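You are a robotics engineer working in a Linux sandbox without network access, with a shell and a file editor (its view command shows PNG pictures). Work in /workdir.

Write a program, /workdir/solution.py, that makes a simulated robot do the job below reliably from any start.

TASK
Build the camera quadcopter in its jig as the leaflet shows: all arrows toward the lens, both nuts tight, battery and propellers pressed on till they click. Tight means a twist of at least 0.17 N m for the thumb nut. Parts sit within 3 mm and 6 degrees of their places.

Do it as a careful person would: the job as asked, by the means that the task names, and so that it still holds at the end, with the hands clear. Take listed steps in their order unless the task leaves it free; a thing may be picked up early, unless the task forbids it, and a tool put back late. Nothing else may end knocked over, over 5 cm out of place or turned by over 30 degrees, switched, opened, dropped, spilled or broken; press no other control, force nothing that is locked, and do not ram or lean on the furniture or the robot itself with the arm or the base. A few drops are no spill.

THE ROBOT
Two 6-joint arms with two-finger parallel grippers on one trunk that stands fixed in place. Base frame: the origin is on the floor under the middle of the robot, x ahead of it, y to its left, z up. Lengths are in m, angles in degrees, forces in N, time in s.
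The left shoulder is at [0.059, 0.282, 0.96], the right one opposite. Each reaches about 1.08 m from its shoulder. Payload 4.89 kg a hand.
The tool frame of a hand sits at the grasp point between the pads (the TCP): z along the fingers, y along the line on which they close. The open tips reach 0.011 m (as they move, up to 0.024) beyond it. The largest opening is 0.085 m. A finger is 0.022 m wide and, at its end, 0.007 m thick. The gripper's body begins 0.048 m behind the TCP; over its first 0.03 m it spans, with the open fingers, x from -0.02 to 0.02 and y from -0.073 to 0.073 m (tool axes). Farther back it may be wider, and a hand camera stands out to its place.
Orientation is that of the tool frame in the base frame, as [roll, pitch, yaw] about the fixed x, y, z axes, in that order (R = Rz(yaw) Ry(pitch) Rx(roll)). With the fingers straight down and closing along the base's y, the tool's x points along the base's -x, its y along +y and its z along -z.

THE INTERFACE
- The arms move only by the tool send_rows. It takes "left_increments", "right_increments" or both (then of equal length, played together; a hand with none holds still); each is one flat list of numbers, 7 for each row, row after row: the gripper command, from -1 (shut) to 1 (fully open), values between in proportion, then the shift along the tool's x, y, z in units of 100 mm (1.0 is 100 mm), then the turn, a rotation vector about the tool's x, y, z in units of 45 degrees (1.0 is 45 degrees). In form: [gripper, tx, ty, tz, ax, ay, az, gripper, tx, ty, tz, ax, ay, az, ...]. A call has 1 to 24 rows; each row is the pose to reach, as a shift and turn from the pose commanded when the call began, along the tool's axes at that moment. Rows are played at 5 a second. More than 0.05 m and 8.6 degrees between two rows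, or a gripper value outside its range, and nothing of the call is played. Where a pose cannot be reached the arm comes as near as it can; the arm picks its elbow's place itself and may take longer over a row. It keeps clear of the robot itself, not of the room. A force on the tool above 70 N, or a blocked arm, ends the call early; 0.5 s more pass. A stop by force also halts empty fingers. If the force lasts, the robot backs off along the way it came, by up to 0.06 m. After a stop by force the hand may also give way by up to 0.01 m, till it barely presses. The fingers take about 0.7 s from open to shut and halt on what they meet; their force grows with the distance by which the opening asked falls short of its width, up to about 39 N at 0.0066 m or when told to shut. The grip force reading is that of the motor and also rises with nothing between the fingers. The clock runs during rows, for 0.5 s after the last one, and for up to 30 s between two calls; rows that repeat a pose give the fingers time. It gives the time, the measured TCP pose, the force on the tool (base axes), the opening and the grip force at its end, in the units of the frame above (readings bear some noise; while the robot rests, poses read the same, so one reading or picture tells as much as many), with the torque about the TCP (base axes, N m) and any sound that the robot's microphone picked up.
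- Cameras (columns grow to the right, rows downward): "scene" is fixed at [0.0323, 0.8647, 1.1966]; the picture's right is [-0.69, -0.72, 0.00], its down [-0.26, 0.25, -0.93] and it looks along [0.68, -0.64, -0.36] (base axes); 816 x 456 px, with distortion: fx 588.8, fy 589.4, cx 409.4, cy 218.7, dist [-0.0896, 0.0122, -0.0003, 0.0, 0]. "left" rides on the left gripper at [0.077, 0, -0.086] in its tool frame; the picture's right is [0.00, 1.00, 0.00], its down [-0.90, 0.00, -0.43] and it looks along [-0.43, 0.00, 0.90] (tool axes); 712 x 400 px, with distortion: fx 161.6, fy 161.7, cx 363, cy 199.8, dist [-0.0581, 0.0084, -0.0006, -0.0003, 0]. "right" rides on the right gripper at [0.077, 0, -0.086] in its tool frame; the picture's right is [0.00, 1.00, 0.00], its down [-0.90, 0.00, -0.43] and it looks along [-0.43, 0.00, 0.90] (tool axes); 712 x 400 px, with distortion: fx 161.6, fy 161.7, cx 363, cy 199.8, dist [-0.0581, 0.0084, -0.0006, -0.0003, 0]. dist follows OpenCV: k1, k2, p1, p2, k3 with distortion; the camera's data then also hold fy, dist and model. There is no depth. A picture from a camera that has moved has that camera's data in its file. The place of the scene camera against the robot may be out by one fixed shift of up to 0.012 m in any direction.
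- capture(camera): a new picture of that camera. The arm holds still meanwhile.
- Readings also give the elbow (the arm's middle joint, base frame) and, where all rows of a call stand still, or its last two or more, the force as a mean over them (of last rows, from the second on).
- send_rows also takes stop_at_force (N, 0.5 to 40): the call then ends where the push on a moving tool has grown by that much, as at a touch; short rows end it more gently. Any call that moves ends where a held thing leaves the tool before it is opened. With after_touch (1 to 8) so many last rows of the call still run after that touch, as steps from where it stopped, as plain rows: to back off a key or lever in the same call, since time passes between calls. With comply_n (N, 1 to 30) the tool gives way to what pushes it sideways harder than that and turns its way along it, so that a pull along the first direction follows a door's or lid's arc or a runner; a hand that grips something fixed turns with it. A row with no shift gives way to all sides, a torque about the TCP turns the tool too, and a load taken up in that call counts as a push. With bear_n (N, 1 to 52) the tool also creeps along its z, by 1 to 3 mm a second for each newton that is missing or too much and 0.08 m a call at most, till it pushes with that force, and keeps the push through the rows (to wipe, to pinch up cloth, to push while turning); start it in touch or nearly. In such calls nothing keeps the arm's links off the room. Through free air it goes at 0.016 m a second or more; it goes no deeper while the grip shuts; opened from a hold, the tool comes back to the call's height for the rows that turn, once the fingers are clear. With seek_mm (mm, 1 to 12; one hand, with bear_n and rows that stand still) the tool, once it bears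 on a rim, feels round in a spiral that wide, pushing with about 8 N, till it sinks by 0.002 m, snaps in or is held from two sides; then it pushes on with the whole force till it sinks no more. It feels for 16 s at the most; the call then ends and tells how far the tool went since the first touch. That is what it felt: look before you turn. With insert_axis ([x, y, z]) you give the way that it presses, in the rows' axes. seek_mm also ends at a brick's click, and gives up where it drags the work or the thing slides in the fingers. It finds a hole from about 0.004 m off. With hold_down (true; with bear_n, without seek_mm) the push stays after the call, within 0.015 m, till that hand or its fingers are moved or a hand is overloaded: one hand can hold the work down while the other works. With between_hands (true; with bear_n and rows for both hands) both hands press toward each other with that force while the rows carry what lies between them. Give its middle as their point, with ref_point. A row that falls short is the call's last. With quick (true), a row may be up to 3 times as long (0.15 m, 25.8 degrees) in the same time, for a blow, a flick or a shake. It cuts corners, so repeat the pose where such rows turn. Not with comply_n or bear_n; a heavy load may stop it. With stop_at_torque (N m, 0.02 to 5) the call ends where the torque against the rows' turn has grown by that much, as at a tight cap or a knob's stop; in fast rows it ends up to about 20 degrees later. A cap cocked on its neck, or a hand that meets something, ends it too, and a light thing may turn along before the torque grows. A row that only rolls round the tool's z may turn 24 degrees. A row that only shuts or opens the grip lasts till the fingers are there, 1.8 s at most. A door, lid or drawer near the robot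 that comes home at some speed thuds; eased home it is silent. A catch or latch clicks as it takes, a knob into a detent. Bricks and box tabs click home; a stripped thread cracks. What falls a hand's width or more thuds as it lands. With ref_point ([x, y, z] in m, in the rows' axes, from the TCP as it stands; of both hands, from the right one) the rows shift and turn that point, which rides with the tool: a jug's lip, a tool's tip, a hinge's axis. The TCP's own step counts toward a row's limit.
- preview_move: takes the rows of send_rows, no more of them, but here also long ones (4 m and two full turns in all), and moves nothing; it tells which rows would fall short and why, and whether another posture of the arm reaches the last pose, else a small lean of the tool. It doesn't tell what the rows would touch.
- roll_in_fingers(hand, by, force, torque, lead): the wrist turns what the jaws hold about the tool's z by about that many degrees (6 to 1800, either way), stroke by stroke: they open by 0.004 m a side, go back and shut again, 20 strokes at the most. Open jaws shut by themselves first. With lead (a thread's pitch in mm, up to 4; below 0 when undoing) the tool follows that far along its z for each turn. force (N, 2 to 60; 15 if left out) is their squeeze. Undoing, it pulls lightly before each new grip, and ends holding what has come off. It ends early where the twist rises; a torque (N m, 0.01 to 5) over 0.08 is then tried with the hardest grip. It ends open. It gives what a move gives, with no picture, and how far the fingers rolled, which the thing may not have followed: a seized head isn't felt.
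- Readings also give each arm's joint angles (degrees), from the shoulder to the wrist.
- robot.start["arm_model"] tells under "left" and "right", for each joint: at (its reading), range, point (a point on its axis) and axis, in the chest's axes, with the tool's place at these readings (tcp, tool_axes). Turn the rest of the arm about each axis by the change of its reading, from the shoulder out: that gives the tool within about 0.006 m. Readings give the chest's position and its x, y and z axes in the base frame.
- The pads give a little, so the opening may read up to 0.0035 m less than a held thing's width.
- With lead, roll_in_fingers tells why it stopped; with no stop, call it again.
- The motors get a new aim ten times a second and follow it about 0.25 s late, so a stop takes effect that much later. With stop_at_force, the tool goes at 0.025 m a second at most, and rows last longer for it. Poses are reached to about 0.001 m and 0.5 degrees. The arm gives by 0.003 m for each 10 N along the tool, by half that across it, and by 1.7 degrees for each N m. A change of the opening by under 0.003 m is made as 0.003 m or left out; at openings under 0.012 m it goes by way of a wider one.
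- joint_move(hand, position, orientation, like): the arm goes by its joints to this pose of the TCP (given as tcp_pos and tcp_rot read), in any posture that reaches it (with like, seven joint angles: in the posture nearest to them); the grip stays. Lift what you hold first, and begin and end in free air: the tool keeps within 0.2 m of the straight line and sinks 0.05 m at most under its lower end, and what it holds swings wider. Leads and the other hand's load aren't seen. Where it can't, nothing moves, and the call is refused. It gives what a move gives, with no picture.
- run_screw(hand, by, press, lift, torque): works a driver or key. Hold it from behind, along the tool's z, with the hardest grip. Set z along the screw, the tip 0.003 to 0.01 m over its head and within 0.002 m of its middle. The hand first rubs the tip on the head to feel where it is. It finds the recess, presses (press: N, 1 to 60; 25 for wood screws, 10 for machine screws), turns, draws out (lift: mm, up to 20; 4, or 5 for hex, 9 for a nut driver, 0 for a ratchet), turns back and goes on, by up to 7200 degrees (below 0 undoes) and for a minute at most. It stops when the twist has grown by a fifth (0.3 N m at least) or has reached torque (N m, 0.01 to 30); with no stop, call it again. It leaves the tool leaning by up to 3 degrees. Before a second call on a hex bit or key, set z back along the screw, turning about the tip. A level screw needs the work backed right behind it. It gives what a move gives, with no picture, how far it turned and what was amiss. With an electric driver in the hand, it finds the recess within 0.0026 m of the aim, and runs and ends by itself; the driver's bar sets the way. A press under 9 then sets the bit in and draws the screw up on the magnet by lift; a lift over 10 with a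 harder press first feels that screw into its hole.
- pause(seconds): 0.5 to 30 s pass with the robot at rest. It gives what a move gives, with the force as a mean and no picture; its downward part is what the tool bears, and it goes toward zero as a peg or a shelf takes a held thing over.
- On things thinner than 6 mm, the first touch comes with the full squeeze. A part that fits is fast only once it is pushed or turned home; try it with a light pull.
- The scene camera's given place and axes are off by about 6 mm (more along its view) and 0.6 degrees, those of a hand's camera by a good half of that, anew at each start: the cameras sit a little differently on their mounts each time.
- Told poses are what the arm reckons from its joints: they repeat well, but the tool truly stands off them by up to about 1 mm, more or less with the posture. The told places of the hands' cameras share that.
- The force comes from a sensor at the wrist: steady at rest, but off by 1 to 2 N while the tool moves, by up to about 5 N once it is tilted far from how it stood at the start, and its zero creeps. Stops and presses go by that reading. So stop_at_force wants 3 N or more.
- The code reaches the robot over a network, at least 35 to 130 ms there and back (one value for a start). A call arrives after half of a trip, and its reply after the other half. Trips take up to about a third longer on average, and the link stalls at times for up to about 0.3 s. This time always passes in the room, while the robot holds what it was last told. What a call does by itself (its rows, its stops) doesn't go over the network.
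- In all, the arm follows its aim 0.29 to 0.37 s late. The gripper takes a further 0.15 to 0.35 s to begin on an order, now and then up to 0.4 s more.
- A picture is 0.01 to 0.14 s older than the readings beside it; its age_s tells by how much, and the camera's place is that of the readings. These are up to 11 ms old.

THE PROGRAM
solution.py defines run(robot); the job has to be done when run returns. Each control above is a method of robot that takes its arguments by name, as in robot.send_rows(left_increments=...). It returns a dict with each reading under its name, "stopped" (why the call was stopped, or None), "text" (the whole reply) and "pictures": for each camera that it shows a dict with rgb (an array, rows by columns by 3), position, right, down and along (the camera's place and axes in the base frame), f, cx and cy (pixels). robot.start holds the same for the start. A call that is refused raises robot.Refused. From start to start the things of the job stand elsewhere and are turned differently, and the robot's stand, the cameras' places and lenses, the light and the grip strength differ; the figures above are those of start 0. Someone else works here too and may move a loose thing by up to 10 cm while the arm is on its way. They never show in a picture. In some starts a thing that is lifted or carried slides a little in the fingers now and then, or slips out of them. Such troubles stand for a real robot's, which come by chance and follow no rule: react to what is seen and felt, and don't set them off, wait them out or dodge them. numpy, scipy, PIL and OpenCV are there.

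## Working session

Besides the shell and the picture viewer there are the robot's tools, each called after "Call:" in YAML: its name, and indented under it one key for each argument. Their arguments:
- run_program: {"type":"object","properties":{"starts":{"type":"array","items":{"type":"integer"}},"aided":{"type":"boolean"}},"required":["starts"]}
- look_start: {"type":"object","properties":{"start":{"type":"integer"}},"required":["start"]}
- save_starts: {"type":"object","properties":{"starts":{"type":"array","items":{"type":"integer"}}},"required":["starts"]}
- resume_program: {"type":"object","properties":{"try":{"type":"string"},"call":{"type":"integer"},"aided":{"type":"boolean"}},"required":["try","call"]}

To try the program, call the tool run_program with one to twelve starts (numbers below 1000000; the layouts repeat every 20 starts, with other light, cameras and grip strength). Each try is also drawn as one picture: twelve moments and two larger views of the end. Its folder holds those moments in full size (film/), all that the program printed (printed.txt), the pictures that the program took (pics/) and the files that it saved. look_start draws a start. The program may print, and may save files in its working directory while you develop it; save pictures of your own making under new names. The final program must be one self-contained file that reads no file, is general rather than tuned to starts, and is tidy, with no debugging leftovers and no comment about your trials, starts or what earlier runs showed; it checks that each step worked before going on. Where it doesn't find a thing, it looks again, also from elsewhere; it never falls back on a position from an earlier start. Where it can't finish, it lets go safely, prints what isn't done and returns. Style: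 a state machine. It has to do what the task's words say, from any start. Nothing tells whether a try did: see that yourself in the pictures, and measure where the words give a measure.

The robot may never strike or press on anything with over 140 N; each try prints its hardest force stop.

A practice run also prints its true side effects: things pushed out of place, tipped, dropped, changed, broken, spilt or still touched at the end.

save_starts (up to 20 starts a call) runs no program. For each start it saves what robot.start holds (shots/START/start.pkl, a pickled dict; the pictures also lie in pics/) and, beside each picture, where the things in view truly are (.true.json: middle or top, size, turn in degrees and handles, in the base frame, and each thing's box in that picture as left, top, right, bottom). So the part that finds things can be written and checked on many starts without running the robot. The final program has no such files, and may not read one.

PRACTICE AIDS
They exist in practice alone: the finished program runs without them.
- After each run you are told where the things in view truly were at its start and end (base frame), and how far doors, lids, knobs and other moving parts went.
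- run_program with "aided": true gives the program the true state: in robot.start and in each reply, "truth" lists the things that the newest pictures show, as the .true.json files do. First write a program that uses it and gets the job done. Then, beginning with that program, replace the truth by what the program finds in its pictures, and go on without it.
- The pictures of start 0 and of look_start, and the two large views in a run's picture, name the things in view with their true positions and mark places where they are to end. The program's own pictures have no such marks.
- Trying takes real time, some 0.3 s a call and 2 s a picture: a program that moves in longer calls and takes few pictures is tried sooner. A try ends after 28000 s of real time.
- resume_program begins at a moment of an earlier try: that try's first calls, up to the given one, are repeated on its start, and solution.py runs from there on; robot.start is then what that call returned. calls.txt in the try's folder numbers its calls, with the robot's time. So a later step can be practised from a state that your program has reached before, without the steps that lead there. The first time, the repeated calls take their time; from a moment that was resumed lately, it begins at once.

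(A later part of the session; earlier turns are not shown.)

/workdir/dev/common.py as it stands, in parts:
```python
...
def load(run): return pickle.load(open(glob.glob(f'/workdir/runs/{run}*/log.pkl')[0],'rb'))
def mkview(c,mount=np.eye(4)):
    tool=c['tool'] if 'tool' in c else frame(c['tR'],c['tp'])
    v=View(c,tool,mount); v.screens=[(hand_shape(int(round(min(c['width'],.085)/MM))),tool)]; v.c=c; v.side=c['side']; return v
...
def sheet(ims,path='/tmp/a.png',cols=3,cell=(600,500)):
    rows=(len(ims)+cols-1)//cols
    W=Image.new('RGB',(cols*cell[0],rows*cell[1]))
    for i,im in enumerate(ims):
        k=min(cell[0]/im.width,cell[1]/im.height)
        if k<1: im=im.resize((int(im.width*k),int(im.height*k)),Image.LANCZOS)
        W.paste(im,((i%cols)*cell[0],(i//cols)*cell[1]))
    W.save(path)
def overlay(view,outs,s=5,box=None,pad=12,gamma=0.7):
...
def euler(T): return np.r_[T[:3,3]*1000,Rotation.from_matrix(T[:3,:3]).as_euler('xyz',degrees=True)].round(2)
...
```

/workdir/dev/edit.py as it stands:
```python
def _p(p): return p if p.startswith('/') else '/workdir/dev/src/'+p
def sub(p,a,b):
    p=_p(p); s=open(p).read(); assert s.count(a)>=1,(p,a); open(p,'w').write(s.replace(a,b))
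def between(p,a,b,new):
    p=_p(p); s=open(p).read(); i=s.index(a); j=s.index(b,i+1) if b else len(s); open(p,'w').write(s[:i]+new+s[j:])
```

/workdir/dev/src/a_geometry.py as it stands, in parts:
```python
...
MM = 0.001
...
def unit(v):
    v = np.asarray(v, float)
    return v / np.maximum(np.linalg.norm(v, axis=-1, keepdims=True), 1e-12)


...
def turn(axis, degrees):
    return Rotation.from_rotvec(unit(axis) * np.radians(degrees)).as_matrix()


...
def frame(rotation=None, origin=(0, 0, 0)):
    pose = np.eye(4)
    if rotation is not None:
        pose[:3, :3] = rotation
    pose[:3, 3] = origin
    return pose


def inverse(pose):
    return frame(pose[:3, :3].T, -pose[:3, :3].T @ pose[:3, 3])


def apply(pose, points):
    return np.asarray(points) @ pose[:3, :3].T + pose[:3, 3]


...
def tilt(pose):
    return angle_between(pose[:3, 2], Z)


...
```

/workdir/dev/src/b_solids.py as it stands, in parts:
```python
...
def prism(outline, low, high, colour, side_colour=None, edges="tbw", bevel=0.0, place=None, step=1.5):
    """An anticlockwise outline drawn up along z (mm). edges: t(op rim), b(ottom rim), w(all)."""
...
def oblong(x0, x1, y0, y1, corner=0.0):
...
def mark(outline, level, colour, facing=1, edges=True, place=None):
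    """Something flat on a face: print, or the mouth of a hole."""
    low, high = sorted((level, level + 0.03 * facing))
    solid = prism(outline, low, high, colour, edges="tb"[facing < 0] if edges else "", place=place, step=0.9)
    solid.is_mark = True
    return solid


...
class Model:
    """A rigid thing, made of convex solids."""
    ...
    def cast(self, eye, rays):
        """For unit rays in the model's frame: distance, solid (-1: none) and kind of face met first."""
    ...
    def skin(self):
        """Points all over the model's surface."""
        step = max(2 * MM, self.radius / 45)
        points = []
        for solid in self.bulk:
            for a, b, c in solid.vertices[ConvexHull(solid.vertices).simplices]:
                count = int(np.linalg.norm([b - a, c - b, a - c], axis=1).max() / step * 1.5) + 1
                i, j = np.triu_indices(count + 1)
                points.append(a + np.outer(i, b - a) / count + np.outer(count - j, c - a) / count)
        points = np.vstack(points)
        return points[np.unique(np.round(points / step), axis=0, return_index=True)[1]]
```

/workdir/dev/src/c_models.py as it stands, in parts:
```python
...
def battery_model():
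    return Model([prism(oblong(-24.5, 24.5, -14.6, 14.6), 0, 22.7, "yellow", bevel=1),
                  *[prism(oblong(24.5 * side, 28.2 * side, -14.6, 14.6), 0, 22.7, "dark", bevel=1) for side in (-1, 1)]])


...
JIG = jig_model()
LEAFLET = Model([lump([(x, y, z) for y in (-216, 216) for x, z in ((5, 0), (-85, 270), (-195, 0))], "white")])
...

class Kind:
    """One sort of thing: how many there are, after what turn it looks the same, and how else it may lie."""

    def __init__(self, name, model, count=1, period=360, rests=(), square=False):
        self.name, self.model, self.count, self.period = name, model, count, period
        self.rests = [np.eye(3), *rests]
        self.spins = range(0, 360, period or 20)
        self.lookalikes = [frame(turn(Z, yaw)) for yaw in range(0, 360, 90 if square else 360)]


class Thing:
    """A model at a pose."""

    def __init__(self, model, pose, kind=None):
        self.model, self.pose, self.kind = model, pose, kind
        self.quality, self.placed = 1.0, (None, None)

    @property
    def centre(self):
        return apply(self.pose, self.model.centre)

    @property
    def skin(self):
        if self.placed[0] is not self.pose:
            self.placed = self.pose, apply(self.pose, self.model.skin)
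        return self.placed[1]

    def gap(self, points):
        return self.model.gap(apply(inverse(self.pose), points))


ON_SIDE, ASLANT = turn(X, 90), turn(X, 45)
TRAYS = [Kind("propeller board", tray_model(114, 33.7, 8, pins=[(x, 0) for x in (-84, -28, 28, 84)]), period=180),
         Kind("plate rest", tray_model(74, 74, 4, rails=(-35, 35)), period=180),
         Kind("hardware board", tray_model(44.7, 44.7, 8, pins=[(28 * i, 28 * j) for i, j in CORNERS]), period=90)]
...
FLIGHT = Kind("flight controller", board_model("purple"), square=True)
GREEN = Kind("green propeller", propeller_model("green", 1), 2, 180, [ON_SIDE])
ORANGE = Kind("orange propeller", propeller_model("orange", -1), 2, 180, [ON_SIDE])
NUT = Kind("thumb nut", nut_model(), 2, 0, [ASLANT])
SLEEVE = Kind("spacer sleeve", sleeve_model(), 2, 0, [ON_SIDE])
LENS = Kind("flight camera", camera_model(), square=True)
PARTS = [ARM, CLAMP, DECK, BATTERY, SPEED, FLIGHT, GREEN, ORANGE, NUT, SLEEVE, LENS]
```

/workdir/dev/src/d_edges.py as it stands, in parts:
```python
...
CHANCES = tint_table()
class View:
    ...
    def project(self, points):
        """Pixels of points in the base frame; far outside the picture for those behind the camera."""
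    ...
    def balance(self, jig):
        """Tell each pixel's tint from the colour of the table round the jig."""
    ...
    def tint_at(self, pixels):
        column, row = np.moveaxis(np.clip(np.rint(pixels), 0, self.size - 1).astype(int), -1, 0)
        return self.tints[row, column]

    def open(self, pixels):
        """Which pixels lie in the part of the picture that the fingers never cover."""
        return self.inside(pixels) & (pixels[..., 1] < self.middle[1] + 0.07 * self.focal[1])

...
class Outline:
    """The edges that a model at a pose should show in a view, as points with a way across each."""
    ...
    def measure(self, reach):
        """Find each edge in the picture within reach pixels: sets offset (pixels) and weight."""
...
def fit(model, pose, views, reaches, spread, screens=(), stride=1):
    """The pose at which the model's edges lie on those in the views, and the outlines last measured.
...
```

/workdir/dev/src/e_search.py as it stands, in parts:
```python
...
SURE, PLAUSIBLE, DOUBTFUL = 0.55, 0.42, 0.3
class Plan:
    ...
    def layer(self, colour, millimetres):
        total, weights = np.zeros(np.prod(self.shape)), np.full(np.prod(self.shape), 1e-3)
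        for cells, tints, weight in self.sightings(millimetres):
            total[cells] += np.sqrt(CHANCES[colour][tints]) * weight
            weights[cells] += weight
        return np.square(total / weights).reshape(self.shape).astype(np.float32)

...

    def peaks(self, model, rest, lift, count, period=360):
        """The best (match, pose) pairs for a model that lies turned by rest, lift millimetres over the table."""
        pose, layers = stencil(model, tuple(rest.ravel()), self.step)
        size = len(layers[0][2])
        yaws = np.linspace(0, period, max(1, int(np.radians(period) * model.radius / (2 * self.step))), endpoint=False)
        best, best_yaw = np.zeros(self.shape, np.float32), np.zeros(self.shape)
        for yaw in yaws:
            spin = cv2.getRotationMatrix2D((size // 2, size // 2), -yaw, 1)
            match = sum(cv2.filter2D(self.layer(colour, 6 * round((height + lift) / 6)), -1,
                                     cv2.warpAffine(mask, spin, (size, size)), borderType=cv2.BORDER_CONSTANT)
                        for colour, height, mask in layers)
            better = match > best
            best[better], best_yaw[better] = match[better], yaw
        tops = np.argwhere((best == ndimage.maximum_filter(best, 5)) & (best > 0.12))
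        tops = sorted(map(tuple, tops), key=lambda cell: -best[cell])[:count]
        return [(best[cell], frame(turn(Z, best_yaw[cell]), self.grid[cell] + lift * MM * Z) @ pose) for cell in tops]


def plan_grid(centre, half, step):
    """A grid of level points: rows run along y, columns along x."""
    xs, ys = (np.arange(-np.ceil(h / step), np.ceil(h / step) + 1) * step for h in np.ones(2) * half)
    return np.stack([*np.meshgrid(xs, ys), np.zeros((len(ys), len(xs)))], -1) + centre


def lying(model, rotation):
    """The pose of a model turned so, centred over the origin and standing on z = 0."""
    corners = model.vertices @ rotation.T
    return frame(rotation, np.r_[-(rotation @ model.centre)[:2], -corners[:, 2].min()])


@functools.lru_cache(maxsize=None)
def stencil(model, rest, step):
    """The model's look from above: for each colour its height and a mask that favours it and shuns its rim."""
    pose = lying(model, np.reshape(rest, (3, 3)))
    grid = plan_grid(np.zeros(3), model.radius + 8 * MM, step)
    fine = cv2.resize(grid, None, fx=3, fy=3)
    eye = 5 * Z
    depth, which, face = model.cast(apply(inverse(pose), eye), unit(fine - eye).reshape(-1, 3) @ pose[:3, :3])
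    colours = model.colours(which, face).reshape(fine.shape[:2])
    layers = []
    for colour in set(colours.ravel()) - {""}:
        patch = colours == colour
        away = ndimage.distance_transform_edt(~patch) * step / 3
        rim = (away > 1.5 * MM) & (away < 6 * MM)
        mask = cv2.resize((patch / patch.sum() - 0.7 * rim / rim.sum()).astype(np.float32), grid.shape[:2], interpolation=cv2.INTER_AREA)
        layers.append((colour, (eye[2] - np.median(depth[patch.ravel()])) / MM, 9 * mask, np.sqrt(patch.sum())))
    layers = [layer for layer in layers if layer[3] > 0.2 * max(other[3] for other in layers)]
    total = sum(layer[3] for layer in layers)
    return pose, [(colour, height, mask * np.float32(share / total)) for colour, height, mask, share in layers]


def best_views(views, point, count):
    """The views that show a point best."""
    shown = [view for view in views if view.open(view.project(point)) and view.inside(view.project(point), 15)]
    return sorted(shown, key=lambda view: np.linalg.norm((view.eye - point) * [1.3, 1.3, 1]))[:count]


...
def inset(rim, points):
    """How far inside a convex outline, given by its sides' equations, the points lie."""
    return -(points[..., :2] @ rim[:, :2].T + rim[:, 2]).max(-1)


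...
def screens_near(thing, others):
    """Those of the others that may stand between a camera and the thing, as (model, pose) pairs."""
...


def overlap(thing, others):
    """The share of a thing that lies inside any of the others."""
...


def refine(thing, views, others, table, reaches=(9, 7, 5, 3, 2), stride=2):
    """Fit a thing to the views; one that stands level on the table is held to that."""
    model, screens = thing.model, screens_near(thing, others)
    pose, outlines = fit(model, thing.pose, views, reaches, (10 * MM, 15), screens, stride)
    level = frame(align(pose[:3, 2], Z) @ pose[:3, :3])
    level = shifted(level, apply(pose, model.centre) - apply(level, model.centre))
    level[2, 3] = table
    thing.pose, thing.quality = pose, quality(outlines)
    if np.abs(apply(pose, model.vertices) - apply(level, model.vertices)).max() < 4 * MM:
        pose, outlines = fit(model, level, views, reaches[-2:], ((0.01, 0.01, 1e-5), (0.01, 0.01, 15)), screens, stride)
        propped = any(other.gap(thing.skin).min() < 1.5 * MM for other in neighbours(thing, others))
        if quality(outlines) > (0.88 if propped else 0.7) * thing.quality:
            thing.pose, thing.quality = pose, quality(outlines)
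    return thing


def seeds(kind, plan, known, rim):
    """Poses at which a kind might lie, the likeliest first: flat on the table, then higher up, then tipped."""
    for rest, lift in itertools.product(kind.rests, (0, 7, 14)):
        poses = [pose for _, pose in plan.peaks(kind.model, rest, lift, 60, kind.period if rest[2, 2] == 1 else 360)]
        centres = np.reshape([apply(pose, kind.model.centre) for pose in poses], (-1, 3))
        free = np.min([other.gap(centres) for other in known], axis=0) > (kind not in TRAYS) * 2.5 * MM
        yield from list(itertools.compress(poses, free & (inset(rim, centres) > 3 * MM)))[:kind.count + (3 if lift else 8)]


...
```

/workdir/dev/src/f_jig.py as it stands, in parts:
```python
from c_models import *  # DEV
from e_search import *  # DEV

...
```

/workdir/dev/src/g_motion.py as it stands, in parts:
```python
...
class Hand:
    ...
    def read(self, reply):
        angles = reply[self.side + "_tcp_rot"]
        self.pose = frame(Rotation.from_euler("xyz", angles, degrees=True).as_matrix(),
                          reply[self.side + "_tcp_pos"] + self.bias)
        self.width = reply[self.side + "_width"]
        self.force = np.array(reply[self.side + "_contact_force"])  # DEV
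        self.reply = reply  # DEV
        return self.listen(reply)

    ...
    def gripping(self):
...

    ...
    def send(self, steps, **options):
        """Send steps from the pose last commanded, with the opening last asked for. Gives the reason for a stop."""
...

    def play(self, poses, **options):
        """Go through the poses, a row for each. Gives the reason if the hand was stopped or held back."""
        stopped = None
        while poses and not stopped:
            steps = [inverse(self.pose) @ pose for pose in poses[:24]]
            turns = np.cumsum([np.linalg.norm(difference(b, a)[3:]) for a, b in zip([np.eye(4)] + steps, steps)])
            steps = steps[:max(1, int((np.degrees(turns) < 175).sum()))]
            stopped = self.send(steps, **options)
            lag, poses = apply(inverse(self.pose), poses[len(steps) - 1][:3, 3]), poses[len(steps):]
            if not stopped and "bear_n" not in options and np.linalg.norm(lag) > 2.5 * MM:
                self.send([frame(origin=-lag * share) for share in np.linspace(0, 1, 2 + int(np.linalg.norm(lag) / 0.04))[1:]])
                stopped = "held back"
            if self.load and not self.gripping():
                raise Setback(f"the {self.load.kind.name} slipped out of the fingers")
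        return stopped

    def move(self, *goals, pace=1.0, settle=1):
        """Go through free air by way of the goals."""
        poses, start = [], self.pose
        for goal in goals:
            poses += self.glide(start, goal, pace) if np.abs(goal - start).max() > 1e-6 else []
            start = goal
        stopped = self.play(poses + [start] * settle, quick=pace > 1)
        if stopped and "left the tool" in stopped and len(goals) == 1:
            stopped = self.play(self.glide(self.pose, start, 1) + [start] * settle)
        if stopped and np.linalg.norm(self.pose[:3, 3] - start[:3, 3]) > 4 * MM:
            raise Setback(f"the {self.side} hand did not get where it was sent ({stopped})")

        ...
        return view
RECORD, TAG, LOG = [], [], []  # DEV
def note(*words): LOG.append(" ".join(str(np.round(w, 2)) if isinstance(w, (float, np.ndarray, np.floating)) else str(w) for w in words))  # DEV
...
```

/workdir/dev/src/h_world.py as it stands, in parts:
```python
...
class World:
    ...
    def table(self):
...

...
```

```bash
cd /workdir; python dev/sum.py 014 | cut -c1-1800; python dev/sum.py 013 | cut -c1-1500
```

```text
014_start65 t=398 calls=263 70:motor arm:!!right hand NOTTHERE (held back) | 82:motor arm:slide [ 0.07  0.15  1.38  0.02 -2.57  0.28] px2.0 | 171:clamp pla:!!clamp plate slipped out of fingers | 186:clamp pla:SEARCH | 186:clamp pla:!!right hand NOTTHERE (held back) | 188:clamp pla:SEARCH | found 13 minq 0.53 | 225:clamp pla:SEARCH | found 13 minq 0.54 | 263:clamp pla:SEARCH
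014_start69 t=1356 calls=668 70:orange pr:!!left hand NOTTHERE (held back) | 77:orange pr:relay | 216:flight ca:!!left hand NOTTHERE (held back) | 277:spacer sl:seek+29>+0(0.7) | 300:spacer sl:seek+39>-0(1.6) | 306:spacer sl:verify[0.5, -0.6, 2.3, -1.0, -3.3, 0.1, 0.5] | 323:top deck:first+3.4>+0.2 | 371:thumb nut:relay | 437:battery f:PRESS | 472:green pro:!!green propeller slipped out of fingers | 493:green pro:!!green propeller slipped out of fingers | 527:orange pr:!!left hand NOTTHERE (held back) | 543:orange pr:seek+13>+1(2.0) | 554:orange pr:SEARCH | found 1 minq 0.74 | 592:orange pr:SEARCH | found 1 minq 0.74 | 630:orange pr:SEARCH | found 1 minq 0.74 | 668:orange pr:SEARCH
014_start70 t=1230 calls=532 70:motor arm:!!right hand NOTTHERE (held back) | 184:spacer sl:relay | 215:flight ca:!!right hand NOTTHERE (held back) | 231:flight ca:first+5.2>-1.8 | 276:spacer sl:seek+4>+0(0.6) | 286:spacer sl:!!right hand NOTTHERE (held back) | 302:spacer sl:seek+3>+0(1.0) | 326:top deck:first+3.4>+3.2 | 326:top deck:seek+3>+1(0.3) | 350:thumb nut:first+9.6>+5.3 | 427:battery f:PRESS | 430:orange pr:!!right hand NOTTHERE (held back) | 459:green pro:!!right hand NOTTHERE (held back)
014_start74 t=442 calls=308 0::!!right hand NOTTHERE (held back) | 214:clamp pla:!!clamp plate slipped out of fingers | 227:clamp pla:SEARCH | found 14 minq 0.33 | 267:clamp pla:SEARCH | found 13 minq 0.54 | 305:clamp pla:SEARCH | 305:clamp pla:!!left hand NOTTHERE (held back) | 308:clamp pla:SEARCH
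013_start60 t=1670 calls=661 76:green pro:relay | 92:clamp pla:relay | 97:clamp pla:!!clamp plate slipped out of fingers | 142:clamp pla:relay | 165:motor arm:seek+2>+0(1.5) | 188:motor arm:seek+2>+1(2.3) | 194:motor arm:verify[-1.4, 1.8, -0.8, 0.1, -1.4, 2.9, 0.4] | 234:clamp pla:seek+32>-1(0.1) | 277:flight ca:slide [-1.01 -0.06  0.68 -0.01  5.05 -0.02] px1.4 | 294:spacer sl:relay | 339:spacer sl:seek+30>+0(0.4) | 376:top deck:!!top deck slipped out of fingers | 405:top deck:seek+3>+0(1.7) | 450:thumb nut:THUD | 450:thumb nut:!!thumb nut slipped out of fingers | 467:thumb nut:relay | 477:thumb nut:remeas thumb q0.33 d9 | 507:thumb nut:!!thumb nut does not come tight | 520:thumb nut:!!fingers did not close on thumb nut as they should | 532:thumb nut:!!thumb nut slipped out of fingers | 548:thumb nut:SEARCH | found 5 minq 0.55 | 585:thumb nut:SEARCH | found 5 minq 0.56 | 623:thumb nut:SEARCH | found 5 minq 0.57 | 661:thumb nut:SEARCH
013_start61 t=1114 calls=478 84:motor arm:seek+3>+1(1.9) | 104:motor arm:slide [-0.43  0.08  0.68 -0.    1.67  0.18] px1.4 | 108:motor arm:seek+4>+1(1.6) | 175:clamp pla:seek+2>+1(1.4) | 217:flight ca:slide [-1.58  0.01  1.3  -0.    7.07  0.01] px1.8 | 286:spacer sl:seek+3>+0(0.8) | 354:thumb nut:seek+10>+6(1.4) | 376:battery f:!!battery slipped out of fingers | 404:battery f:!!right hand NOTTHERE (None) | 422:battery f:seek+8>+1(2.4) | 433:battery f:PRESS | 433:battery f:!!left hand NOTTHERE (None) | 452:battery f:seek+7>+8(2.6) | 461:battery f:seek+8>+7(2.0) | 461:battery f:!!battery does not go onto its seat | 467:battery f:!!left hand NOTTHERE (None) | 469:battery f:!!left hand NOTTHERE (stopped in row 2 (left hand): force on tool passed | 471:battery f:!!left hand NOTTHERE (None) | 473:battery f:!!left hand NOTTHERE (stopped in row 2 (left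 hand): force on tool passed | 475:battery f:!!left hand NOTTHERE (None) | 477:battery f:!!left hand NOTTHERE (stopped in row 2 (left hand): force on tool passed
013_start62 t=996 calls=427 101:motor arm:slide [-0.1  -0.02  0.36  0.    0.9   0.07] px0.9 | 105:motor arm:seek+6>+2(2.1) | 105:motor arm:seek+2>+2(0.8) | 112:motor arm:slide [ 0.03  0.01  1.53 -0.    1.57  0.15] px2.6 | 183:clamp pla:seek+3>-0(0.7) | 202:speed con:slide [ 0.29  0.    3.72 -0.    0.52 -0.01] px3.1 | 215:flight ca:remeas flight q0.09 d13 | 236:flight ca:slide [-1.72 -0.05  1.54 -0.    6.61 -0.01] px1.8 | 257:flight co:slide [ 0.43  0.05  4.16  0.01  0.12 -0.02] px3.5 | 283:spacer sl:seek+29>+0(1.2) | 306:spacer sl:seek+29>+10(1.0) | 306:spacer sl:seek+10>+0(1.0) | 331:top deck:seek+3>+0(1.5) | 380:thumb nut:!!thumb nut does not come tight | 394:thumb nut:!!thumb nut did not come up freely | 408:thumb nut:!!thumb nut did not come up freely | 414:thumb nut:!!right hand NOTTHERE (None) | 416:thumb nut:!!right hand NOTTHERE (stopped in row 2 (right hand): force on tool pass | 418:thumb nut:!!right hand NOTTHERE (None) | 420:thumb nut:!!right hand NOTTHERE (stopped in row 2 (right hand): force on tool pass | 422:thumb nut:!!right hand NOTTHERE (None) | 424:thumb nut:!!right hand NOTTHERE (stopped in row 3 (right hand): force on tool pass | 426:thumb nut:!!right hand NOTTHERE (None)
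013_start64 t=1585 calls=707 81:motor arm:slide [-0.05  0.13  0.21 -0.01 -1.33  0.1 ] px0.8 | 115:motor arm:remeas motor q0.01 d3 | 176:clamp pla:!!fingers did not close on clamp plate as they should | 197:clamp pla:seek+3>+0(0.7) | 234:flight ca:holdq0.33 | 243:flight ca:seek+7>-2(3.1) | 247:flight ca:!!left hand NOTTHERE (stopped in row 2 (left hand): held thing left tool | 255:flight ca:holdq0.27 | 264:flight ca:seek+7>-2(1.1) | 270:flight ca:verify[-0.5, -1.5, -3.3, -0.7, -3.4, 0.4, 0.5] | 311:spacer sl:seek+4>-0(1.2) | 335:spacer sl:seek+29>+0(0.6) | 421:battery r:relay | 448:battery f:!!left hand NOTTHERE (None) | 465:battery f:seek+5>+0(2.0) | 470:battery f:!!left hand NOTTHERE (None) | 487:battery f:seek+5>-0(0.6) | 492:battery f:!!left hand NOTTHERE (None) | 509:battery f:seek+6>+0(2.8) | 520:battery f:PRESS | 520:battery f:!!left hand NOTTHERE (None) | 539:battery f:seek+6>-0(2.2) | 544:battery f:!!left hand NOTTHERE (None) | 561:battery f:seek+6>+5(3.2) | 570:battery f:seek+7>-0(2.7) | 575:battery f:!!left hand NOTTHERE (None) | 592:battery f:seek+7>+5(1.6) | 601:battery f:seek+5>-1(2.9) | 612:battery f:PRESS | 612:battery f:!!left hand NOTTHERE (None) | 631:battery f:seek+6>+6(2.8) | 640:battery f:seek+7>-0(2.4) | 651:battery f:PRESS | 651:battery f:!!left hand NOTTHERE (None) | 670:battery f:seek+5>+0(0.9) | 675:battery f:!!left hand NOTTHERE (None) | 692:battery f:seek+7>-0(2.8) | 703:battery f:PRESS | 703:battery f:!!left hand NOTTHERE (None)
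```

```bash
cd /workdir; for r in 014_start65 014_start74; do grep -n -B22 -A3 "slipped" runs/$r/log.txt | cut -c1-260 | grep -v "^.*==" ; done; grep -n -B8 -A1 "slipped" runs/014_start69/log.txt | cut -c1-260
```

```text
103-seat [-0.19 -0.2   0.1   0.    0.    0.14] 0.62
104-verify [-0.34 -0.39 -0.27 -0.05 -1.22 -0.37] 0.43
107-CHECKPOINT 157 seated 4
108-choose clamp plate fit right 3.66 0 [ 0.86 -0.06  0.77] [0.78 0.1  0.79]
110-remeasure clamp plate 2 [0.75] [ 0.39 -0.16 -0.46  0.93  0.81 -0.18] 0.44
112-choose clamp plate fit right 2.04 0 [ 0.86 -0.06  0.77] [0.78 0.1  0.79]
114-down [-0.08  0.35  0.54  0.16 -0.15 -0.04] [1.2 0.3 0.7]
115-shut 56.0 56.2 [ 0.8 -0.4  0.7] 39.6
116-hold [-0.01  0.11 -0.04 -0.   -0.01  0.16] sight [-0.16  0.12 -0.83  0.04  0.6   0.15] 0.7
118-slide [ 0.39 -0.08  0.11  0.03 -0.35 -0.11] px 0.54 [0.7  0.58 0.57 0.58 0.58 0.48 0.57 0.57 0.56]
119-seat [-0.07  0.   -0.01  0.   -0.    0.55] 0.7
121-   > 173 send_rows {'stop_at_force': 4} stopped in row 14 (right hand): F
122-felt [ 0.17  0.34 33.33 -0.1  -0.19 -0.05] [ 1.4 -0.5  1. ]
123-   > 174 send_rows {'bear_n': 8, 'seek_mm': 3} the right tool went since the first touch: [0.0001, -0.0012, -0.0022] | stopped in row 3 (right hand): the held thing left the tool; the commanded pose is now the measured one
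124:SETBACK the clamp plate slipped out of the fingers
126-   > 175 pause {'seconds': 1} 
100-felt [ 0.34  0.38 -0.02 -0.03  0.17  0.11] [-0.6  1.2  1.1]
103-seat [ 0.3   0.25  0.1   0.   -0.   -0.46] 0.67
104-verify [-0.43  0.27 -0.01  0.96 -2.02  0.37] 0.37
107-CHECKPOINT 198 seated 4
108-choose clamp plate fit right 5.24 0 [ 0.82 -0.13  0.76] [0.79 0.   0.79]
110-remeasure clamp plate 3 [0.7] [ 0.48  0.06  0.22 -0.71  0.02 -0.11] 3.6
112-choose clamp plate fit right 3.31 0 [ 0.82 -0.13  0.76] [0.79 0.   0.79]
114-down [-0.42  0.21 -0.59 -0.01  0.09  0.17] [-0.4  0.9  0.5]
115-shut 56.1 56.2 [-0.7  0.8  0.8] 32.4
116-hold [-0.02  0.07  0.04  0.31 -0.11  0.43] sight [-0.03  0.08  0.04  0.32 -0.1   0.42] 0.61
118-slide [ 0.07  0.05 -0.15  0.02  0.04  0.04] px 0.15 [0.7  0.58 0.57 0.57 0.35 0.3  0.53 0.49 0.45]
119-seat [ 0.04  0.07 -0.09 -0.   -0.   -0.53] 0.68
121-   > 216 send_rows {'stop_at_force': 4} stopped in row 10 (right hand): the held thing left the tool; the commanded pose is now the measured one
122:SETBACK the clamp plate slipped out of the fingers
124-   > 217 pause {'seconds': 1} 
439-== choose t=1098 call=467 cpu=31
440-choose green propeller fit left 0.38 0 [0.82 0.27 0.75] [ 0.71 -0.13  0.81]
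441-== take t=1098 call=467 cpu=31
442-down [ 0.25 -0.08  0.43  0.05 -0.13 -0.22] [ 0.2 -1.   0.1]
443-shut 13.6 14.0 [-0.1 -0.8  0.1] 36.4
444-hold [-0.05 -0.01 -0.02 -0.   -0.    0.69] sight [ 0.2   0.04 -1.71 -0.03  0.05  0.77] 0.57
445-== aim t=1106 call=472 cpu=31
446-   > 473 send_rows {'quick': False} stopped in row 5 (left hand): the held thing left the tool; the commanded pose is now the measured one
447:SETBACK the green propeller slipped out of the fingers
448-== recover t=1108 call=473 cpu=31
--
455-== choose t=1129 call=488 cpu=32
456-choose green propeller fit left 0.38 0 [0.81 0.25 0.75] [ 0.71 -0.13  0.81]
457-== take t=1129 call=488 cpu=33
458-down [ 0.09  0.2  -0.67 -0.15  0.33 -0.33] [ 0.5 -0.6  0.5]
459-shut 13.6 14.0 [ 0.6 -0.7  0.4] 37.2
460-hold [-0.04 -0.11 -0.03 -0.   -0.    0.01] sight [ 0.18 -0.04 -1.26  0.    0.16 -0.05] 0.58
461-== aim t=1137 call=493 cpu=33
462-   > 494 send_rows {'quick': False} stopped in row 7 (left hand): the held thing left the tool; the commanded pose is now the measured one
463:SETBACK the green propeller slipped out of the fingers
464-== recover t=1140 call=494 cpu=33
```

```bash
cd /workdir; ls runs/014_start65; sed -n '170,178p' runs/014_start65/calls.txt | cut -c1-600; sed -n '214,220p' runs/014_start74/calls.txt | cut -c1-600; grep -h -A12 "choose clamp plate fit" runs/01[034]*/log.txt runs/00[89]*/log.txt | grep -E "^(felt|sought|shut|first|   >)" | cut -c1-200
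```

```text
calls.txt
ck115.pkl
ck136.pkl
ck157.pkl
ck186.pkl
ck188.pkl
ck225.pkl
ck263.pkl
ck70.pkl
ck73.pkl
ck94.pkl
film
film.png
log.pkl
log.txt
pics
printed.txt
shown.pkl
solution.py
170 274.6 s send_rows
171 274.7 s capture
172 276.7 s send_rows
173 280.2 s send_rows
174 281.7 s send_rows
175 283.3 s pause
176 285.5 s send_rows
177 286.8 s send_rows
178 288.6 s send_rows
214 318.1 s capture
215 319.9 s send_rows
216 322.2 s send_rows
217 323.7 s pause
218 325.6 s send_rows
219 326.6 s send_rows
220 328.1 s send_rows
shut 56.0 56.2 [0.2 0.5 0.6] 33.8
   > 236 send_rows {'stop_at_force': 4} stopped in row 14 (left hand): F
felt [ 0.88 -0.09 32.4  -0.31 -0.51 -0.31] [-0.3  0.4  0.6]
   > 237 send_rows {'bear_n': 8, 'seek_mm': 3} the left tool went since the first touch: [0.0, 0.0, -0.0007]
sought [ 0.08  0.11 -0.8   0.2  -0.21  1.89] [ 0.8 -5.1  6.2]
shut 56.2 56.2 [ 0.6 -0.2 -0.4] 40.6
   > 178 send_rows {'stop_at_force': 4} stopped in row 11 (left hand): F
felt [-0.27  0.5   1.81 -0.13 -0.18 -0.15] [-0.9 -0.6  0.5]
   > 179 send_rows {'bear_n': 8, 'seek_mm': 3} the left tool went since the first touch: [-0.001, 0.0003, -0.0006] | stopped in row 3 (left hand): it sank and bears again, or is held from two sides; t
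sought [-1.27  0.5   0.81 -0.14 -0.78 -0.15] [ 0.9 -1.9 -0.3]
shut 56.1 56.2 [ 0.6  0.  -0.1] 40.1
   > 185 send_rows {'stop_at_force': 4} stopped in row 14 (right hand): F
felt [-8.40e-01 -1.10e-01  3.25e+01 -1.00e-01  0.00e+00  3.00e-02] [-0.1  0.1  0.9]
   > 186 send_rows {'bear_n': 8, 'seek_mm': 3} the right tool went since the first touch: [0.0002, 0.0002, -0.0329] | stopped in row 3 (right hand): it sank and bears again, or is held from two sides;
sought [-0.54  0.39 -0.5  -0.1   0.    0.03] [0.4 0.1 0.7]
shut 34.0 56.2 [-2.5  1.3 10.9] 36.1
   > 180 pause {'seconds': 1} 
shut 56.1 56.2 [ 0.5 -0.5  0.7] 35.5
   > 199 send_rows {'stop_at_force': 4} stopped in row 14 (left hand): F
felt [-9.000e-02  3.000e-02  3.327e+01  6.000e-02 -7.000e-02 -5.000e-02] [ 1.  -0.2  2. ]
   > 200 send_rows {'bear_n': 8, 'seek_mm': 3} the left tool went since the first touch: [-0.0005, -0.0006, -0.0328] | stopped in row 3 (left hand): it sank and bears again, or is held from two sides;
sought [-0.49 -0.47  0.37  0.56  0.53  0.14] [ 0.9 -0.4  1.7]
shut 56.0 56.2 [ 0.8 -0.4  0.7] 39.6
   > 173 send_rows {'stop_at_force': 4} stopped in row 14 (right hand): F
felt [ 0.17  0.34 33.33 -0.1  -0.19 -0.05] [ 1.4 -0.5  1. ]
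   > 174 send_rows {'bear_n': 8, 'seek_mm': 3} the right tool went since the first touch: [0.0001, -0.0012, -0.0022] | stopped in row 3 (right hand): the held thing left the tool; the commanded pose i
shut 56.1 56.2 [-0.5 -0.1  0.2] 36.7
   > 189 send_rows {'stop_at_force': 4} stopped in row 11 (right hand): F
felt [ 0.14  0.07 -0.4   0.3  -0.01  0.24] [-0.7 -0.3  0.7]
shut 56.0 56.2 [-0.3 -0.7 -0.7] 30.8
   > 174 send_rows {'stop_at_force': 4} stopped in row 11 (right hand): F
felt [-0.12  0.03  0.11  0.1   0.29 -0.27] [-1.2 -1.   0. ]
shut 56.1 56.2 [-0.7  0.8  0.8] 32.4
   > 216 send_rows {'stop_at_force': 4} stopped in row 10 (right hand): the held thing left the tool; the commanded pose is now the measured one
   > 217 pause {'seconds': 1} 
```

```bash
cd /workdir; cp -r dev/src dev/src_bak_0600; python - <<'E'
import sys; sys.path[:0]=['dev']
from edit import *
# --- motion
sub('g_motion.py','''        self.force = np.array(reply[self.side + "_contact_force"])  # DEV
''','''        self.force = np.array(reply[self.side + "_contact_force"])  # DEV
''')
between('g_motion.py','''            stopped = self.send(steps, **options)
''','''            if self.load and not self.gripping():''','''            goal, poses = poses[len(steps) - 1], poses[len(steps):]
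            stopped = self.send(steps, **options) or ("bear_n" not in options and self.catch_up(goal))
''')
sub('g_motion.py','''    def move(self, *goals''','''    def catch_up(self, goal):
        """Give a hand that lags behind its goal time. If it is held back, stop pushing, and say so."""
        if np.linalg.norm(goal[:3, 3] - self.pose[:3, 3]) > 1.5 * MM:
            self.send([np.eye(4)])
        lag = apply(inverse(self.pose), goal[:3, 3])
        if np.linalg.norm(lag) < 2.5 * MM:
            return None
        self.send([frame(origin=-lag * share) for share in np.linspace(0, 1, 2 + int(np.linalg.norm(lag) / 0.04))[1:]])
        return "held back"

    def move(self, *goals''')
# --- solids
sub('b_solids.py','''        return points[np.unique(np.round(points / step), axis=0, return_index=True)[1]]
''','''        return points[np.unique(np.round(points / step), axis=0, return_index=True)[1]]

    @functools.cached_property
    def patches(self):
        """For each colour that the model shows, some points of its surface that have it."""
        chance, points, colours = np.random.default_rng(0), [], []
        for eye in self.centre + unit(chance.normal(size=(40, 3))):
            rays = unit(chance.uniform(self.vertices.min(0), self.vertices.max(0), (400, 3)) - eye)
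            depth, which, face = self.cast(eye, rays)
            points.append(eye + rays[which >= 0] * depth[which >= 0, None])
            colours.append(self.colours(which, face)[which >= 0])
        points, colours = np.vstack(points), np.concatenate(colours)
        counts = {colour: np.sum(colours == colour) ** 0.7 for colour in sorted(set(colours) - {"metal", "hole"})}
        return {colour: chance.choice(points[colours == colour], 1 + int(90 * count / sum(counts.values())))
                for colour, count in counts.items()}

    @functools.cached_property
    def facets(self):
        """The hull's facets, each as its normal over its distance from the centre of mass, and the one it topples to."""
        middle = np.average([s.centre for s in self.bulk], 0, [ConvexHull(s.vertices).volume for s in self.bulk])
        planes = ConvexHull(self.vertices - middle).equations
        poles = planes[:, :3] / -planes[:, 3:]
        onto = (poles @ poles.T).argmax(1)
        for _ in range(6):
            onto = onto[onto]
        return poles, poles[onto], middle

    def settled(self, downs):
        """For directions that point down as the model is let go on a table: those that do once it has come to rest."""
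        poles, ends, _ = self.facets
        return unit(ends[(downs @ poles.T).argmax(-1)])

    def stature(self, downs):
        """How high the centre of mass stands over a table with these directions pointing down."""
        return (downs @ (self.vertices - self.facets[2]).T).max(-1)
''')
# --- models
sub('c_models.py','''    return Model([prism(oblong(-24.5, 24.5, -14.6, 14.6), 0, 22.7, "yellow", bevel=1),
''','''    lettering = [mark(oblong(-22, 22, 12, 18), 14.6, "dark", edges=False, place=frame(turn(Z, yaw) @ turn(X, 90))) for yaw in (0, 180)]
    return Model([prism(oblong(-24.5, 24.5, -14.6, 14.6), 0, 22.7, "yellow", bevel=1), *lettering,
''')
between('c_models.py','class Kind:','class Thing:','''class Kind:
    """One sort of thing: how many there are, and which turns leave it, or only its outline, as it was."""

    def __init__(self, name, model, count=1, period=360, square=False, reversible=False):
        self.name, self.model, self.count, self.period = name, model, count, period
        self.spins = range(0, 360, period or 20)
        self.lookalikes = [frame(turn(Z, yaw)) for yaw in range(0, 360, 90 if square else 360)]
        self.ends = [np.eye(4)] + [frame(turn(X, 180), 2 * model.centre)] * reversible
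        self.twins = [end @ frame(turn(Z, yaw)) for end in self.ends for yaw in self.spins]


''')
sub('c_models.py','''        self.quality, self.placed = 1.0, (None, None)''','''        self.quality, self.doubtful, self.placed = 1.0, False, (None, None)''')
sub('c_models.py','''ON_SIDE, ASLANT = turn(X, 90), turn(X, 45)
''','')
sub('c_models.py',', 2, 180, [ON_SIDE])',', 2, 180)')
sub('c_models.py',', 2, 0, [ASLANT])',', 2, 0)')
sub('c_models.py',', 2, 0, [ON_SIDE])',', 2, 0, reversible=True)')
# --- search
between('e_search.py','    def peaks(','def plan_grid','''    def peaks(self, kind, lift, count):
        """The poses at which a kind, upright and lift millimetres over the table, matches best."""
        pose, layers = stencil(kind.model, self.step)
        size, turns = len(layers[0][2]), int(np.radians(kind.period) * kind.model.radius / (2 * self.step))
        best, best_yaw = np.zeros(self.shape, np.float32), np.zeros(self.shape)
        for yaw in np.linspace(0, kind.period, max(1, turns), endpoint=False):
            spin = cv2.getRotationMatrix2D((size // 2, size // 2), -yaw, 1)
            match = sum(cv2.filter2D(self.layer(colour, 6 * round((height + lift) / 6)), -1,
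                                     cv2.warpAffine(mask, spin, (size, size)), borderType=cv2.BORDER_CONSTANT)
                        for colour, height, mask in layers)
            better = match > best
            best[better], best_yaw[better] = match[better], yaw
        tops = np.argwhere((best == ndimage.maximum_filter(best, 5)) & (best > 0.12))
        tops = sorted(map(tuple, tops), key=lambda cell: -best[cell])[:count]
        return [frame(turn(Z, best_yaw[cell]), self.grid[cell] + lift * MM * Z) @ pose for cell in tops]


''')
sub('e_search.py','def stencil(model, rest, step):','def stencil(model, step):')
sub('e_search.py','pose = lying(model, np.reshape(rest, (3, 3)))','pose = lying(model, np.eye(3))')
sub('e_search.py','''    """Poses at which a kind might lie, the likeliest first: flat on the table, then higher up, then tipped."""
    for rest, lift in itertools.product(kind.rests, (0, 7, 14)):
        poses = [pose for _, pose in plan.peaks(kind.model, rest, lift, 60, kind.period if rest[2, 2] == 1 else 360)]
''','''    """Poses at which a kind might stand, the likeliest first: on the table, then higher up."""
    for lift in (0, 7, 14):
        poses = plan.peaks(kind, lift, 60)
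''')
sub('e_search.py','''    pose, outlines = fit(model, thing.pose, views, reaches, (10 * MM, 15), screens, stride)
''','''    pose, outlines = fit(model, thing.pose, views, reaches, (10 * MM, 15), screens, stride)
    pose = min((pose @ end for end in thing.kind.ends), key=tilt)
''')
E
cat > dev/src/e_tumble.py <<'E'
from e_search import *  # DEV


# ---------------------------------------------------------------- finding a part that may lie any way up

QUARTER_TURNS = Rotation.create_group("O").as_matrix()


class Surprise:
    """How much better each colour explains the pixels of a view than the known things do."""

    def __init__(self, view, colours, known, box):
        pixels = view.project(np.array(list(itertools.product(*np.linspace(*box, 5).T))))
        self.view, self.low = view, np.clip(pixels.min(0), 0, view.size - 2).astype(int)
        high = np.clip(pixels.max(0), self.low + 2, view.size).astype(int)
        grid = np.stack(np.meshgrid(*map(np.arange, self.low, high)), -1)
        self.rays, self.shape, tints = view.rays(grid), grid.shape[:2], view.tint_at(grid)
        self.depth = (view.eye[2] - box[0][2]) / np.maximum(-self.rays[:, 2], 1e-3)
        expected = np.full(len(self.rays), "table", "U6")
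        for model, pose in view.screens + [(thing.model, thing.pose) for thing in known]:
            rows, self.depth[rows], expected[rows] = self.cover(model, pose)
        near = {colour: ndimage.maximum_filter((expected == colour).reshape(self.shape), 7 if colour == "hand" else 3)
                for colour in set(expected)}
        self.depth[near.pop("hand", np.zeros(self.shape, bool)).ravel()] = 0
        explained = np.max([CHANCES[colour][tints] * patch for colour, patch in near.items()] + [0 * tints], axis=0)
        self.gains = {colour: (CHANCES[colour][tints] - explained).ravel().astype(np.float32) for colour in colours}

    def cover(self, model, pose):
        """The pixels at which a model would stand in front of all that is known, with its depth and colour there."""
        to_centre = apply(pose, model.centre) - self.view.eye
        rows = np.flatnonzero(to_centre @ to_centre - (self.rays @ to_centre) ** 2 < model.radius ** 2)
        depth, which, face = model.cast(apply(inverse(pose), self.view.eye), self.rays[rows] @ pose[:3, :3])
        front = depth < self.depth[rows]
        return rows[front], depth[front], model.colours(which, face)[front]

    def credit(self, model, pose):
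        """The area that a model at a pose explains better than it was, less that which it explains worse."""
        rows, depth, colours = self.cover(model, pose)
        areas = (depth * (self.rays[rows] @ self.view.pose[:3, 2]) ** 1.5) ** 2 / self.view.focal.prod()
        return sum(areas[colours == colour] @ gains[rows[colours == colour]] for colour, gains in self.gains.items())

    def seen(self, points):
        """Those of the points that no known thing hides, and their pixels."""
        pixels = np.rint(self.view.project(points) - self.low).astype(int)
        rows = np.flatnonzero(((pixels >= 0) & (pixels < self.shape[::-1])).all(1))
        cells = pixels[rows, 1] * self.shape[1] + pixels[rows, 0]
        clear = np.linalg.norm(points[rows] - self.view.eye, axis=1) < self.depth[cells] + MM
        return rows[clear], cells[clear]


class Rummage:
    """A search through all poses of one kind within a box over the table."""

    STEP = 2.5 * MM

    def __init__(self, kind, views, known, centre, half, rim):
        self.kind, self.views, self.known, self.table = kind, views, known, centre[2]
        self.chance, patches = np.random.default_rng(0), kind.model.patches
        self.points = np.vstack(list(patches.values())) - kind.model.centre
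        self.layers = np.repeat(np.arange(len(patches)), [len(points) for points in patches.values()])
        grid = plan_grid(centre, half, self.STEP).transpose(1, 0, 2)[:, :, None] + np.outer(np.arange(-1, 48), Z) * self.STEP
        self.low, voxels = grid[0, 0, 0], grid.reshape(-1, 3)
        box = np.r_[self.low[:2], self.table], grid[-1, -1, -1]
        self.surprises = {view: Surprise(view, patches, known, box) for view in views}
        total, weights = np.zeros((len(patches), len(voxels)), np.float32), np.full(len(voxels), 1e-6, np.float32)
        for view, surprise in self.surprises.items():
            drop, aside = view.eye[2] - self.table, np.linalg.norm(grid[:, :, 0, :2] - view.eye[:2], axis=2)
            near = np.flatnonzero(np.broadcast_to((aside < 1.4 * drop)[..., None], grid.shape[:3]))
            weight = (1 + (aside.ravel()[near // grid.shape[2]] / drop) ** 2) ** -2
            rows, cells = surprise.seen(voxels[near])
            total[:, near[rows]] += weight[rows] * [gains[cells] for gains in surprise.gains.values()]
            weights[near] += 0.4 * weight
            weights[near[rows]] += 0.6 * weight[rows]
        self.volume = (total / (weights + 0.3)).reshape(-1, *grid.shape[:3])
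        self.volume[:, inset(rim, grid[:, :, 0]) < 0] = self.volume[..., 0] = -1

    def match(self, volume, rotations, centres):
        places = self.points @ rotations.transpose(0, 2, 1) + (centres - self.low)[:, None]
        cells = np.moveaxis((places / self.STEP + 0.5).astype(np.int32), -1, 0)
        return volume.ravel()[np.ravel_multi_index((self.layers, *cells), volume.shape, mode="clip")].mean(1)

    def climb(self, volume, rotations, centres, strides, keep):
        """Let poses wander uphill by random strides. Gives the best of them, in order."""
        matches = self.match(volume, rotations, centres)
        levers = np.sqrt(np.sum(self.points ** 2) / len(self.points) - np.mean(self.points ** 2, axis=0))
        for stride in strides:
            steps = self.chance.normal(size=(2, len(centres), 3)) * stride * self.chance.uniform(0.1, 1, (2, len(centres), 1))
            tried = rotations @ Rotation.from_rotvec(steps[0] / levers).as_matrix(), centres + steps[1]
            better = (tried_matches := self.match(volume, *tried)) > matches
            rotations[better], centres[better], matches[better] = tried[0][better], tried[1][better], tried_matches[better]
        best = np.argsort(-matches)[:keep]
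        return rotations[best], centres[best]

    def distinct(self, rotations, centres, count):
        """The first few poses that differ from one another."""
        ahead = rotations[:, :, 0] * bool(self.kind.period)
        ahead = ahead if self.kind.period == 360 else (ahead[:, :, None] * ahead[:, None]).reshape(-1, 9)
        traits, chosen = np.c_[centres / 0.012, rotations[:, :, 2] / 0.6, ahead / 0.6], []
        for i, trait in enumerate(traits):
            if len(chosen) < count and np.all(np.linalg.norm(traits[chosen] - trait, axis=1) > 1):
                chosen.append(i)
        return rotations[chosen], centres[chosen]

    def poses(self, swarm=8000):
        """The poses that fit the colours best: a swarm is thrown at the clues, and the best are tried on all their sides."""
        blurred = ndimage.gaussian_filter(self.volume, (0, 1.2, 1.2, 1.2))
        clues = np.flatnonzero(self.volume > min(0.15, self.volume.max() / 2))
        if not len(clues):
            return []
        odds = self.volume.ravel()[clues].astype(float) ** 3
        layers, *cells = np.unravel_index(self.chance.choice(clues, swarm, p=odds / odds.sum()), self.volume.shape)
        anchors = (self.chance.random((swarm, len(self.layers))) * (layers[:, None] == self.layers)).argmax(1)
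        rotations = Rotation.from_quat(self.chance.normal(size=(swarm, 4))).as_matrix()
        centres = self.low + np.transpose(cells) * self.STEP - np.einsum("nij,nj->ni", rotations, self.points[anchors])
        size = 0.3 * self.kind.model.radius
        for rounds, stride, keep in ((8, size, 2000), (20, size / 2, 500), (50, 2 * MM, 500)):
            rotations, centres = self.climb(blurred, rotations, centres, [stride] * rounds, keep)
        rotations, centres = self.distinct(rotations, centres, 8)
        rotations, centres = (rotations[:, None] @ QUARTER_TURNS).reshape(-1, 3, 3), np.repeat(centres, len(QUARTER_TURNS), 0)
        rotations, centres = self.climb(self.volume, rotations, centres, np.geomspace(3 * MM, MM, 120), None)
        return [frame(rotation, centre - rotation @ self.kind.model.centre)
                for rotation, centre in zip(*self.distinct(rotations, centres, 16))]

    def best(self, up=Z):
        """The likeliest thing, if there is a likely one. Between equals, that which has this axis of its own pointing up."""
        things, credits = [], []
        for pose in self.poses():
            views = best_views(self.views, apply(pose, self.kind.model.centre), 5)
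            thing = views and refine(Thing(self.kind.model, pose, self.kind), views, self.known, self.table, (6, 4, 3, 2, 1.5))
            if thing and overlap(thing, self.known) < 0.15 and thing.skin[:, 2].min() > self.table - 3 * MM:
                things.append(thing)
                credits.append(np.mean([self.surprises[view].credit(thing.model, thing.pose) for view in views]))
        merits = [thing.quality + credit / max(*credits, 1e-6) + 0.04 * (thing.pose[2, :3] @ up > 0.85) for thing, credit in zip(things, credits)]
        self.tried = sorted(zip(merits, credits, things), key=lambda t: -t[0])  # DEV
        note("rummage", self.kind.name, [(round(m, 2), round(t.quality, 2), round(c * 1e6), round(tilt(t.pose))) for m, c, t in self.tried[:4]])  # DEV
        best = things[np.argmax(merits)] if things else None
        return best if best and best.quality > DOUBTFUL else None
E
python - <<'E'
import sys; sys.path[:0]=['/workdir/dev']
from edit import *
s=open('/workdir/dev/src/g_motion.py').read()
i=s.index('RECORD, TAG, LOG = ')
dev=s[i:]
open('/workdir/dev/src/g_motion.py','w').write(s[:i])
open('/workdir/dev/src/d_edges.py','a').write(dev)
sub('f_jig.py','from e_search import *','from e_tumble import *')
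E
tail -8 dev/src/d_edges.py | cut -c1-120; python -c "
import pickle
s=pickle.load(open('shots/0/start.pkl','rb')); print(s['arm_model']['left']['range'])"; grep -n "lost\|look_round" -r dev/src | head
```

```text
    """The share of the expected edges that the pictures show where they should be."""
    met = sum((np.minimum(o.weight * 2, o.trust) * np.exp(-(o.offset / within) ** 2)).sum() for o in outlines)
    return met / (sum(o.trust.sum() for o in outlines) + 5)
RECORD, TAG, LOG = [], [], []  # DEV
def note(*words): LOG.append(" ".join(str(np.round(w, 2)) if isinstance(w, (float, np.ndarray, np.floating)) else str(w)
def show(views, model, pose, screens=()): SHOWN.extend((view.number, list(TAG), (o := Outline(view, model, pose, screens
SHOWN, CALLS = [], [0]  # DEV
def mmdeg(step): return np.r_[step[:3] / MM, np.degrees(step[3:])]  # DEV
[[-170.0, 170.0], [-95.0, 112.0], [0.0, 0.0], [2.0, 164.0], [-66.0, 273.0], [-170.0, 170.0], [-175.0, 175.0]]
dev/src/j_look.py:146:            self.look_round(hand, part.centre)
dev/src/j_look.py:155:    def look_round(self, hand, centre):
dev/src/k_job.py:202:            self.lookout.look_round(hand, part.centre)
dev/src/k_job.py:270:        lost, hand.load = hand.load, None
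dev/src/k_job.py:275:        if lost:
dev/src/k_job.py:277:            self.lookout.look_round(hand, hand.pose[:3, 3])
```

```bash
cd /workdir; cat > dev/t_rum.py <<'E'
"""t_rum.py RUN CK KINDPREFIX a-b [x y half] : rummage on recorded pictures"""
import sys; sys.path[:0]=['/workdir/dev']
from common import *
from f_jig import *
import d_edges
cv2.setNumThreads(1)
KINDS={k.name:k for k in TRAYS+PARTS}
def state(run,n):
    ck=pickle.load(open(glob.glob(f'/workdir/runs/{run}*/ck{n}.pkl')[0],'rb'))
    un=lambda L:[Thing(KINDS[n].model if n in KINDS else LEAFLET,T,KINDS.get(n)) for n,T,q in L]
    return ck,Thing(JIG,ck['jig']),un(ck['fixtures']),un(ck['seated']),un(ck['loose'])
def views(R,nums,J):
    V=[mkview(R[i],R[i]['mount']).balance(J) for i in nums]
    for v,i in zip(V,nums): v.number=i
    return V
def pics(V,t,known,n=4):
    out=[]
    for v in best_views(V,t.centre,n):
        im=overlay(v,[Outline(v,t.model,t.pose,screens_near(t,known)).measure(2)],max(2,min(8,.25/t.model.radius))); out.append(im)
    return out+[Image.new('RGB',(9,9))]*(n-len(out))
if __name__=='__main__':
    run,n,name,rng=sys.argv[1:5]; R=load(run); ck,jig,fx,se,lo=state(run,n)
    kind=next(k for k in PARTS if k.name.startswith(name)); a,b=map(int,rng.split('-'))
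    V=views(R,range(a,b+1),jig.pose)
    c=np.r_[np.mean([v.eye for v in V],0)[:2],jig.pose[2,3]]; half=.17
    if len(sys.argv)>5: c[:2]=list(map(float,sys.argv[5:7])); half=float(sys.argv[7])
    same=[t for t in lo if t.kind is kind]
    if len(same)==kind.count-sum(t.kind is kind for t in se): lo.remove(min(same,key=lambda t:np.linalg.norm(t.centre-c)))
    known=[jig]+fx+se+lo
    t=time.time(); r=Rummage(kind,V,known,c,half,ck['rim']); t1=time.time(); best=r.best(); print('%.1f %.1f s'%(t1-t,time.time()-t1))
    for m,cr,th in r.tried[:6]: print('%.2f q%.2f c%.0f'%(m,th.quality,cr*1e6),th.centre,euler(inverse(jig.pose)@th.pose),'tilt %.0f'%tilt(th.pose))
    sheet(sum([pics(V,th,known) for m,cr,th in r.tried[:2]],[]),cols=4,cell=(400,400))
E
python - <<'E'
import sys; sys.path[:0]=['/workdir/dev']
from common import *
for run in ('014_start65','014_start74','013_start60'):
    R=load(run); print(run,[(i,c['tag'][0]) for i,c in enumerate(R) if c['tag'][0]=='recover'])
E
ls runs/013_start60 runs/014_start74 | grep ck | tr '\n' ' '
```

```text
014_start65 [(63, 'recover'), (64, 'recover'), (65, 'recover'), (66, 'recover')]
014_start74 [(80, 'recover'), (81, 'recover'), (82, 'recover'), (83, 'recover')]
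013_start60 [(38, 'recover'), (39, 'recover'), (40, 'recover'), (41, 'recover'), (126, 'recover'), (127, 'recover'), (128, 'recover'), (129, 'recover'), (147, 'recover'), (148, 'recover'), (149, 'recover'), (150, 'recover'), (174, 'recover'), (175, 'recover'), (176, 'recover'), (177, 'recover')]
ck108.pkl ck131.pkl ck152.pkl ck175.pkl ck198.pkl ck220.pkl ck244.pkl ck266.pkl ck289.pkl ck304.pkl ck325.pkl ck349.pkl ck372.pkl ck392.pkl ck415.pkl ck440.pkl ck461.pkl ck477.pkl ck490.pkl ck516.pkl ck526.pkl ck548.pkl ck585.pkl ck623.pkl ck661.pkl ck71.pkl ck86.pkl ck110.pkl ck131.pkl ck153.pkl ck175.pkl ck198.pkl ck227.pkl ck267.pkl ck305.pkl ck308.pkl 
```

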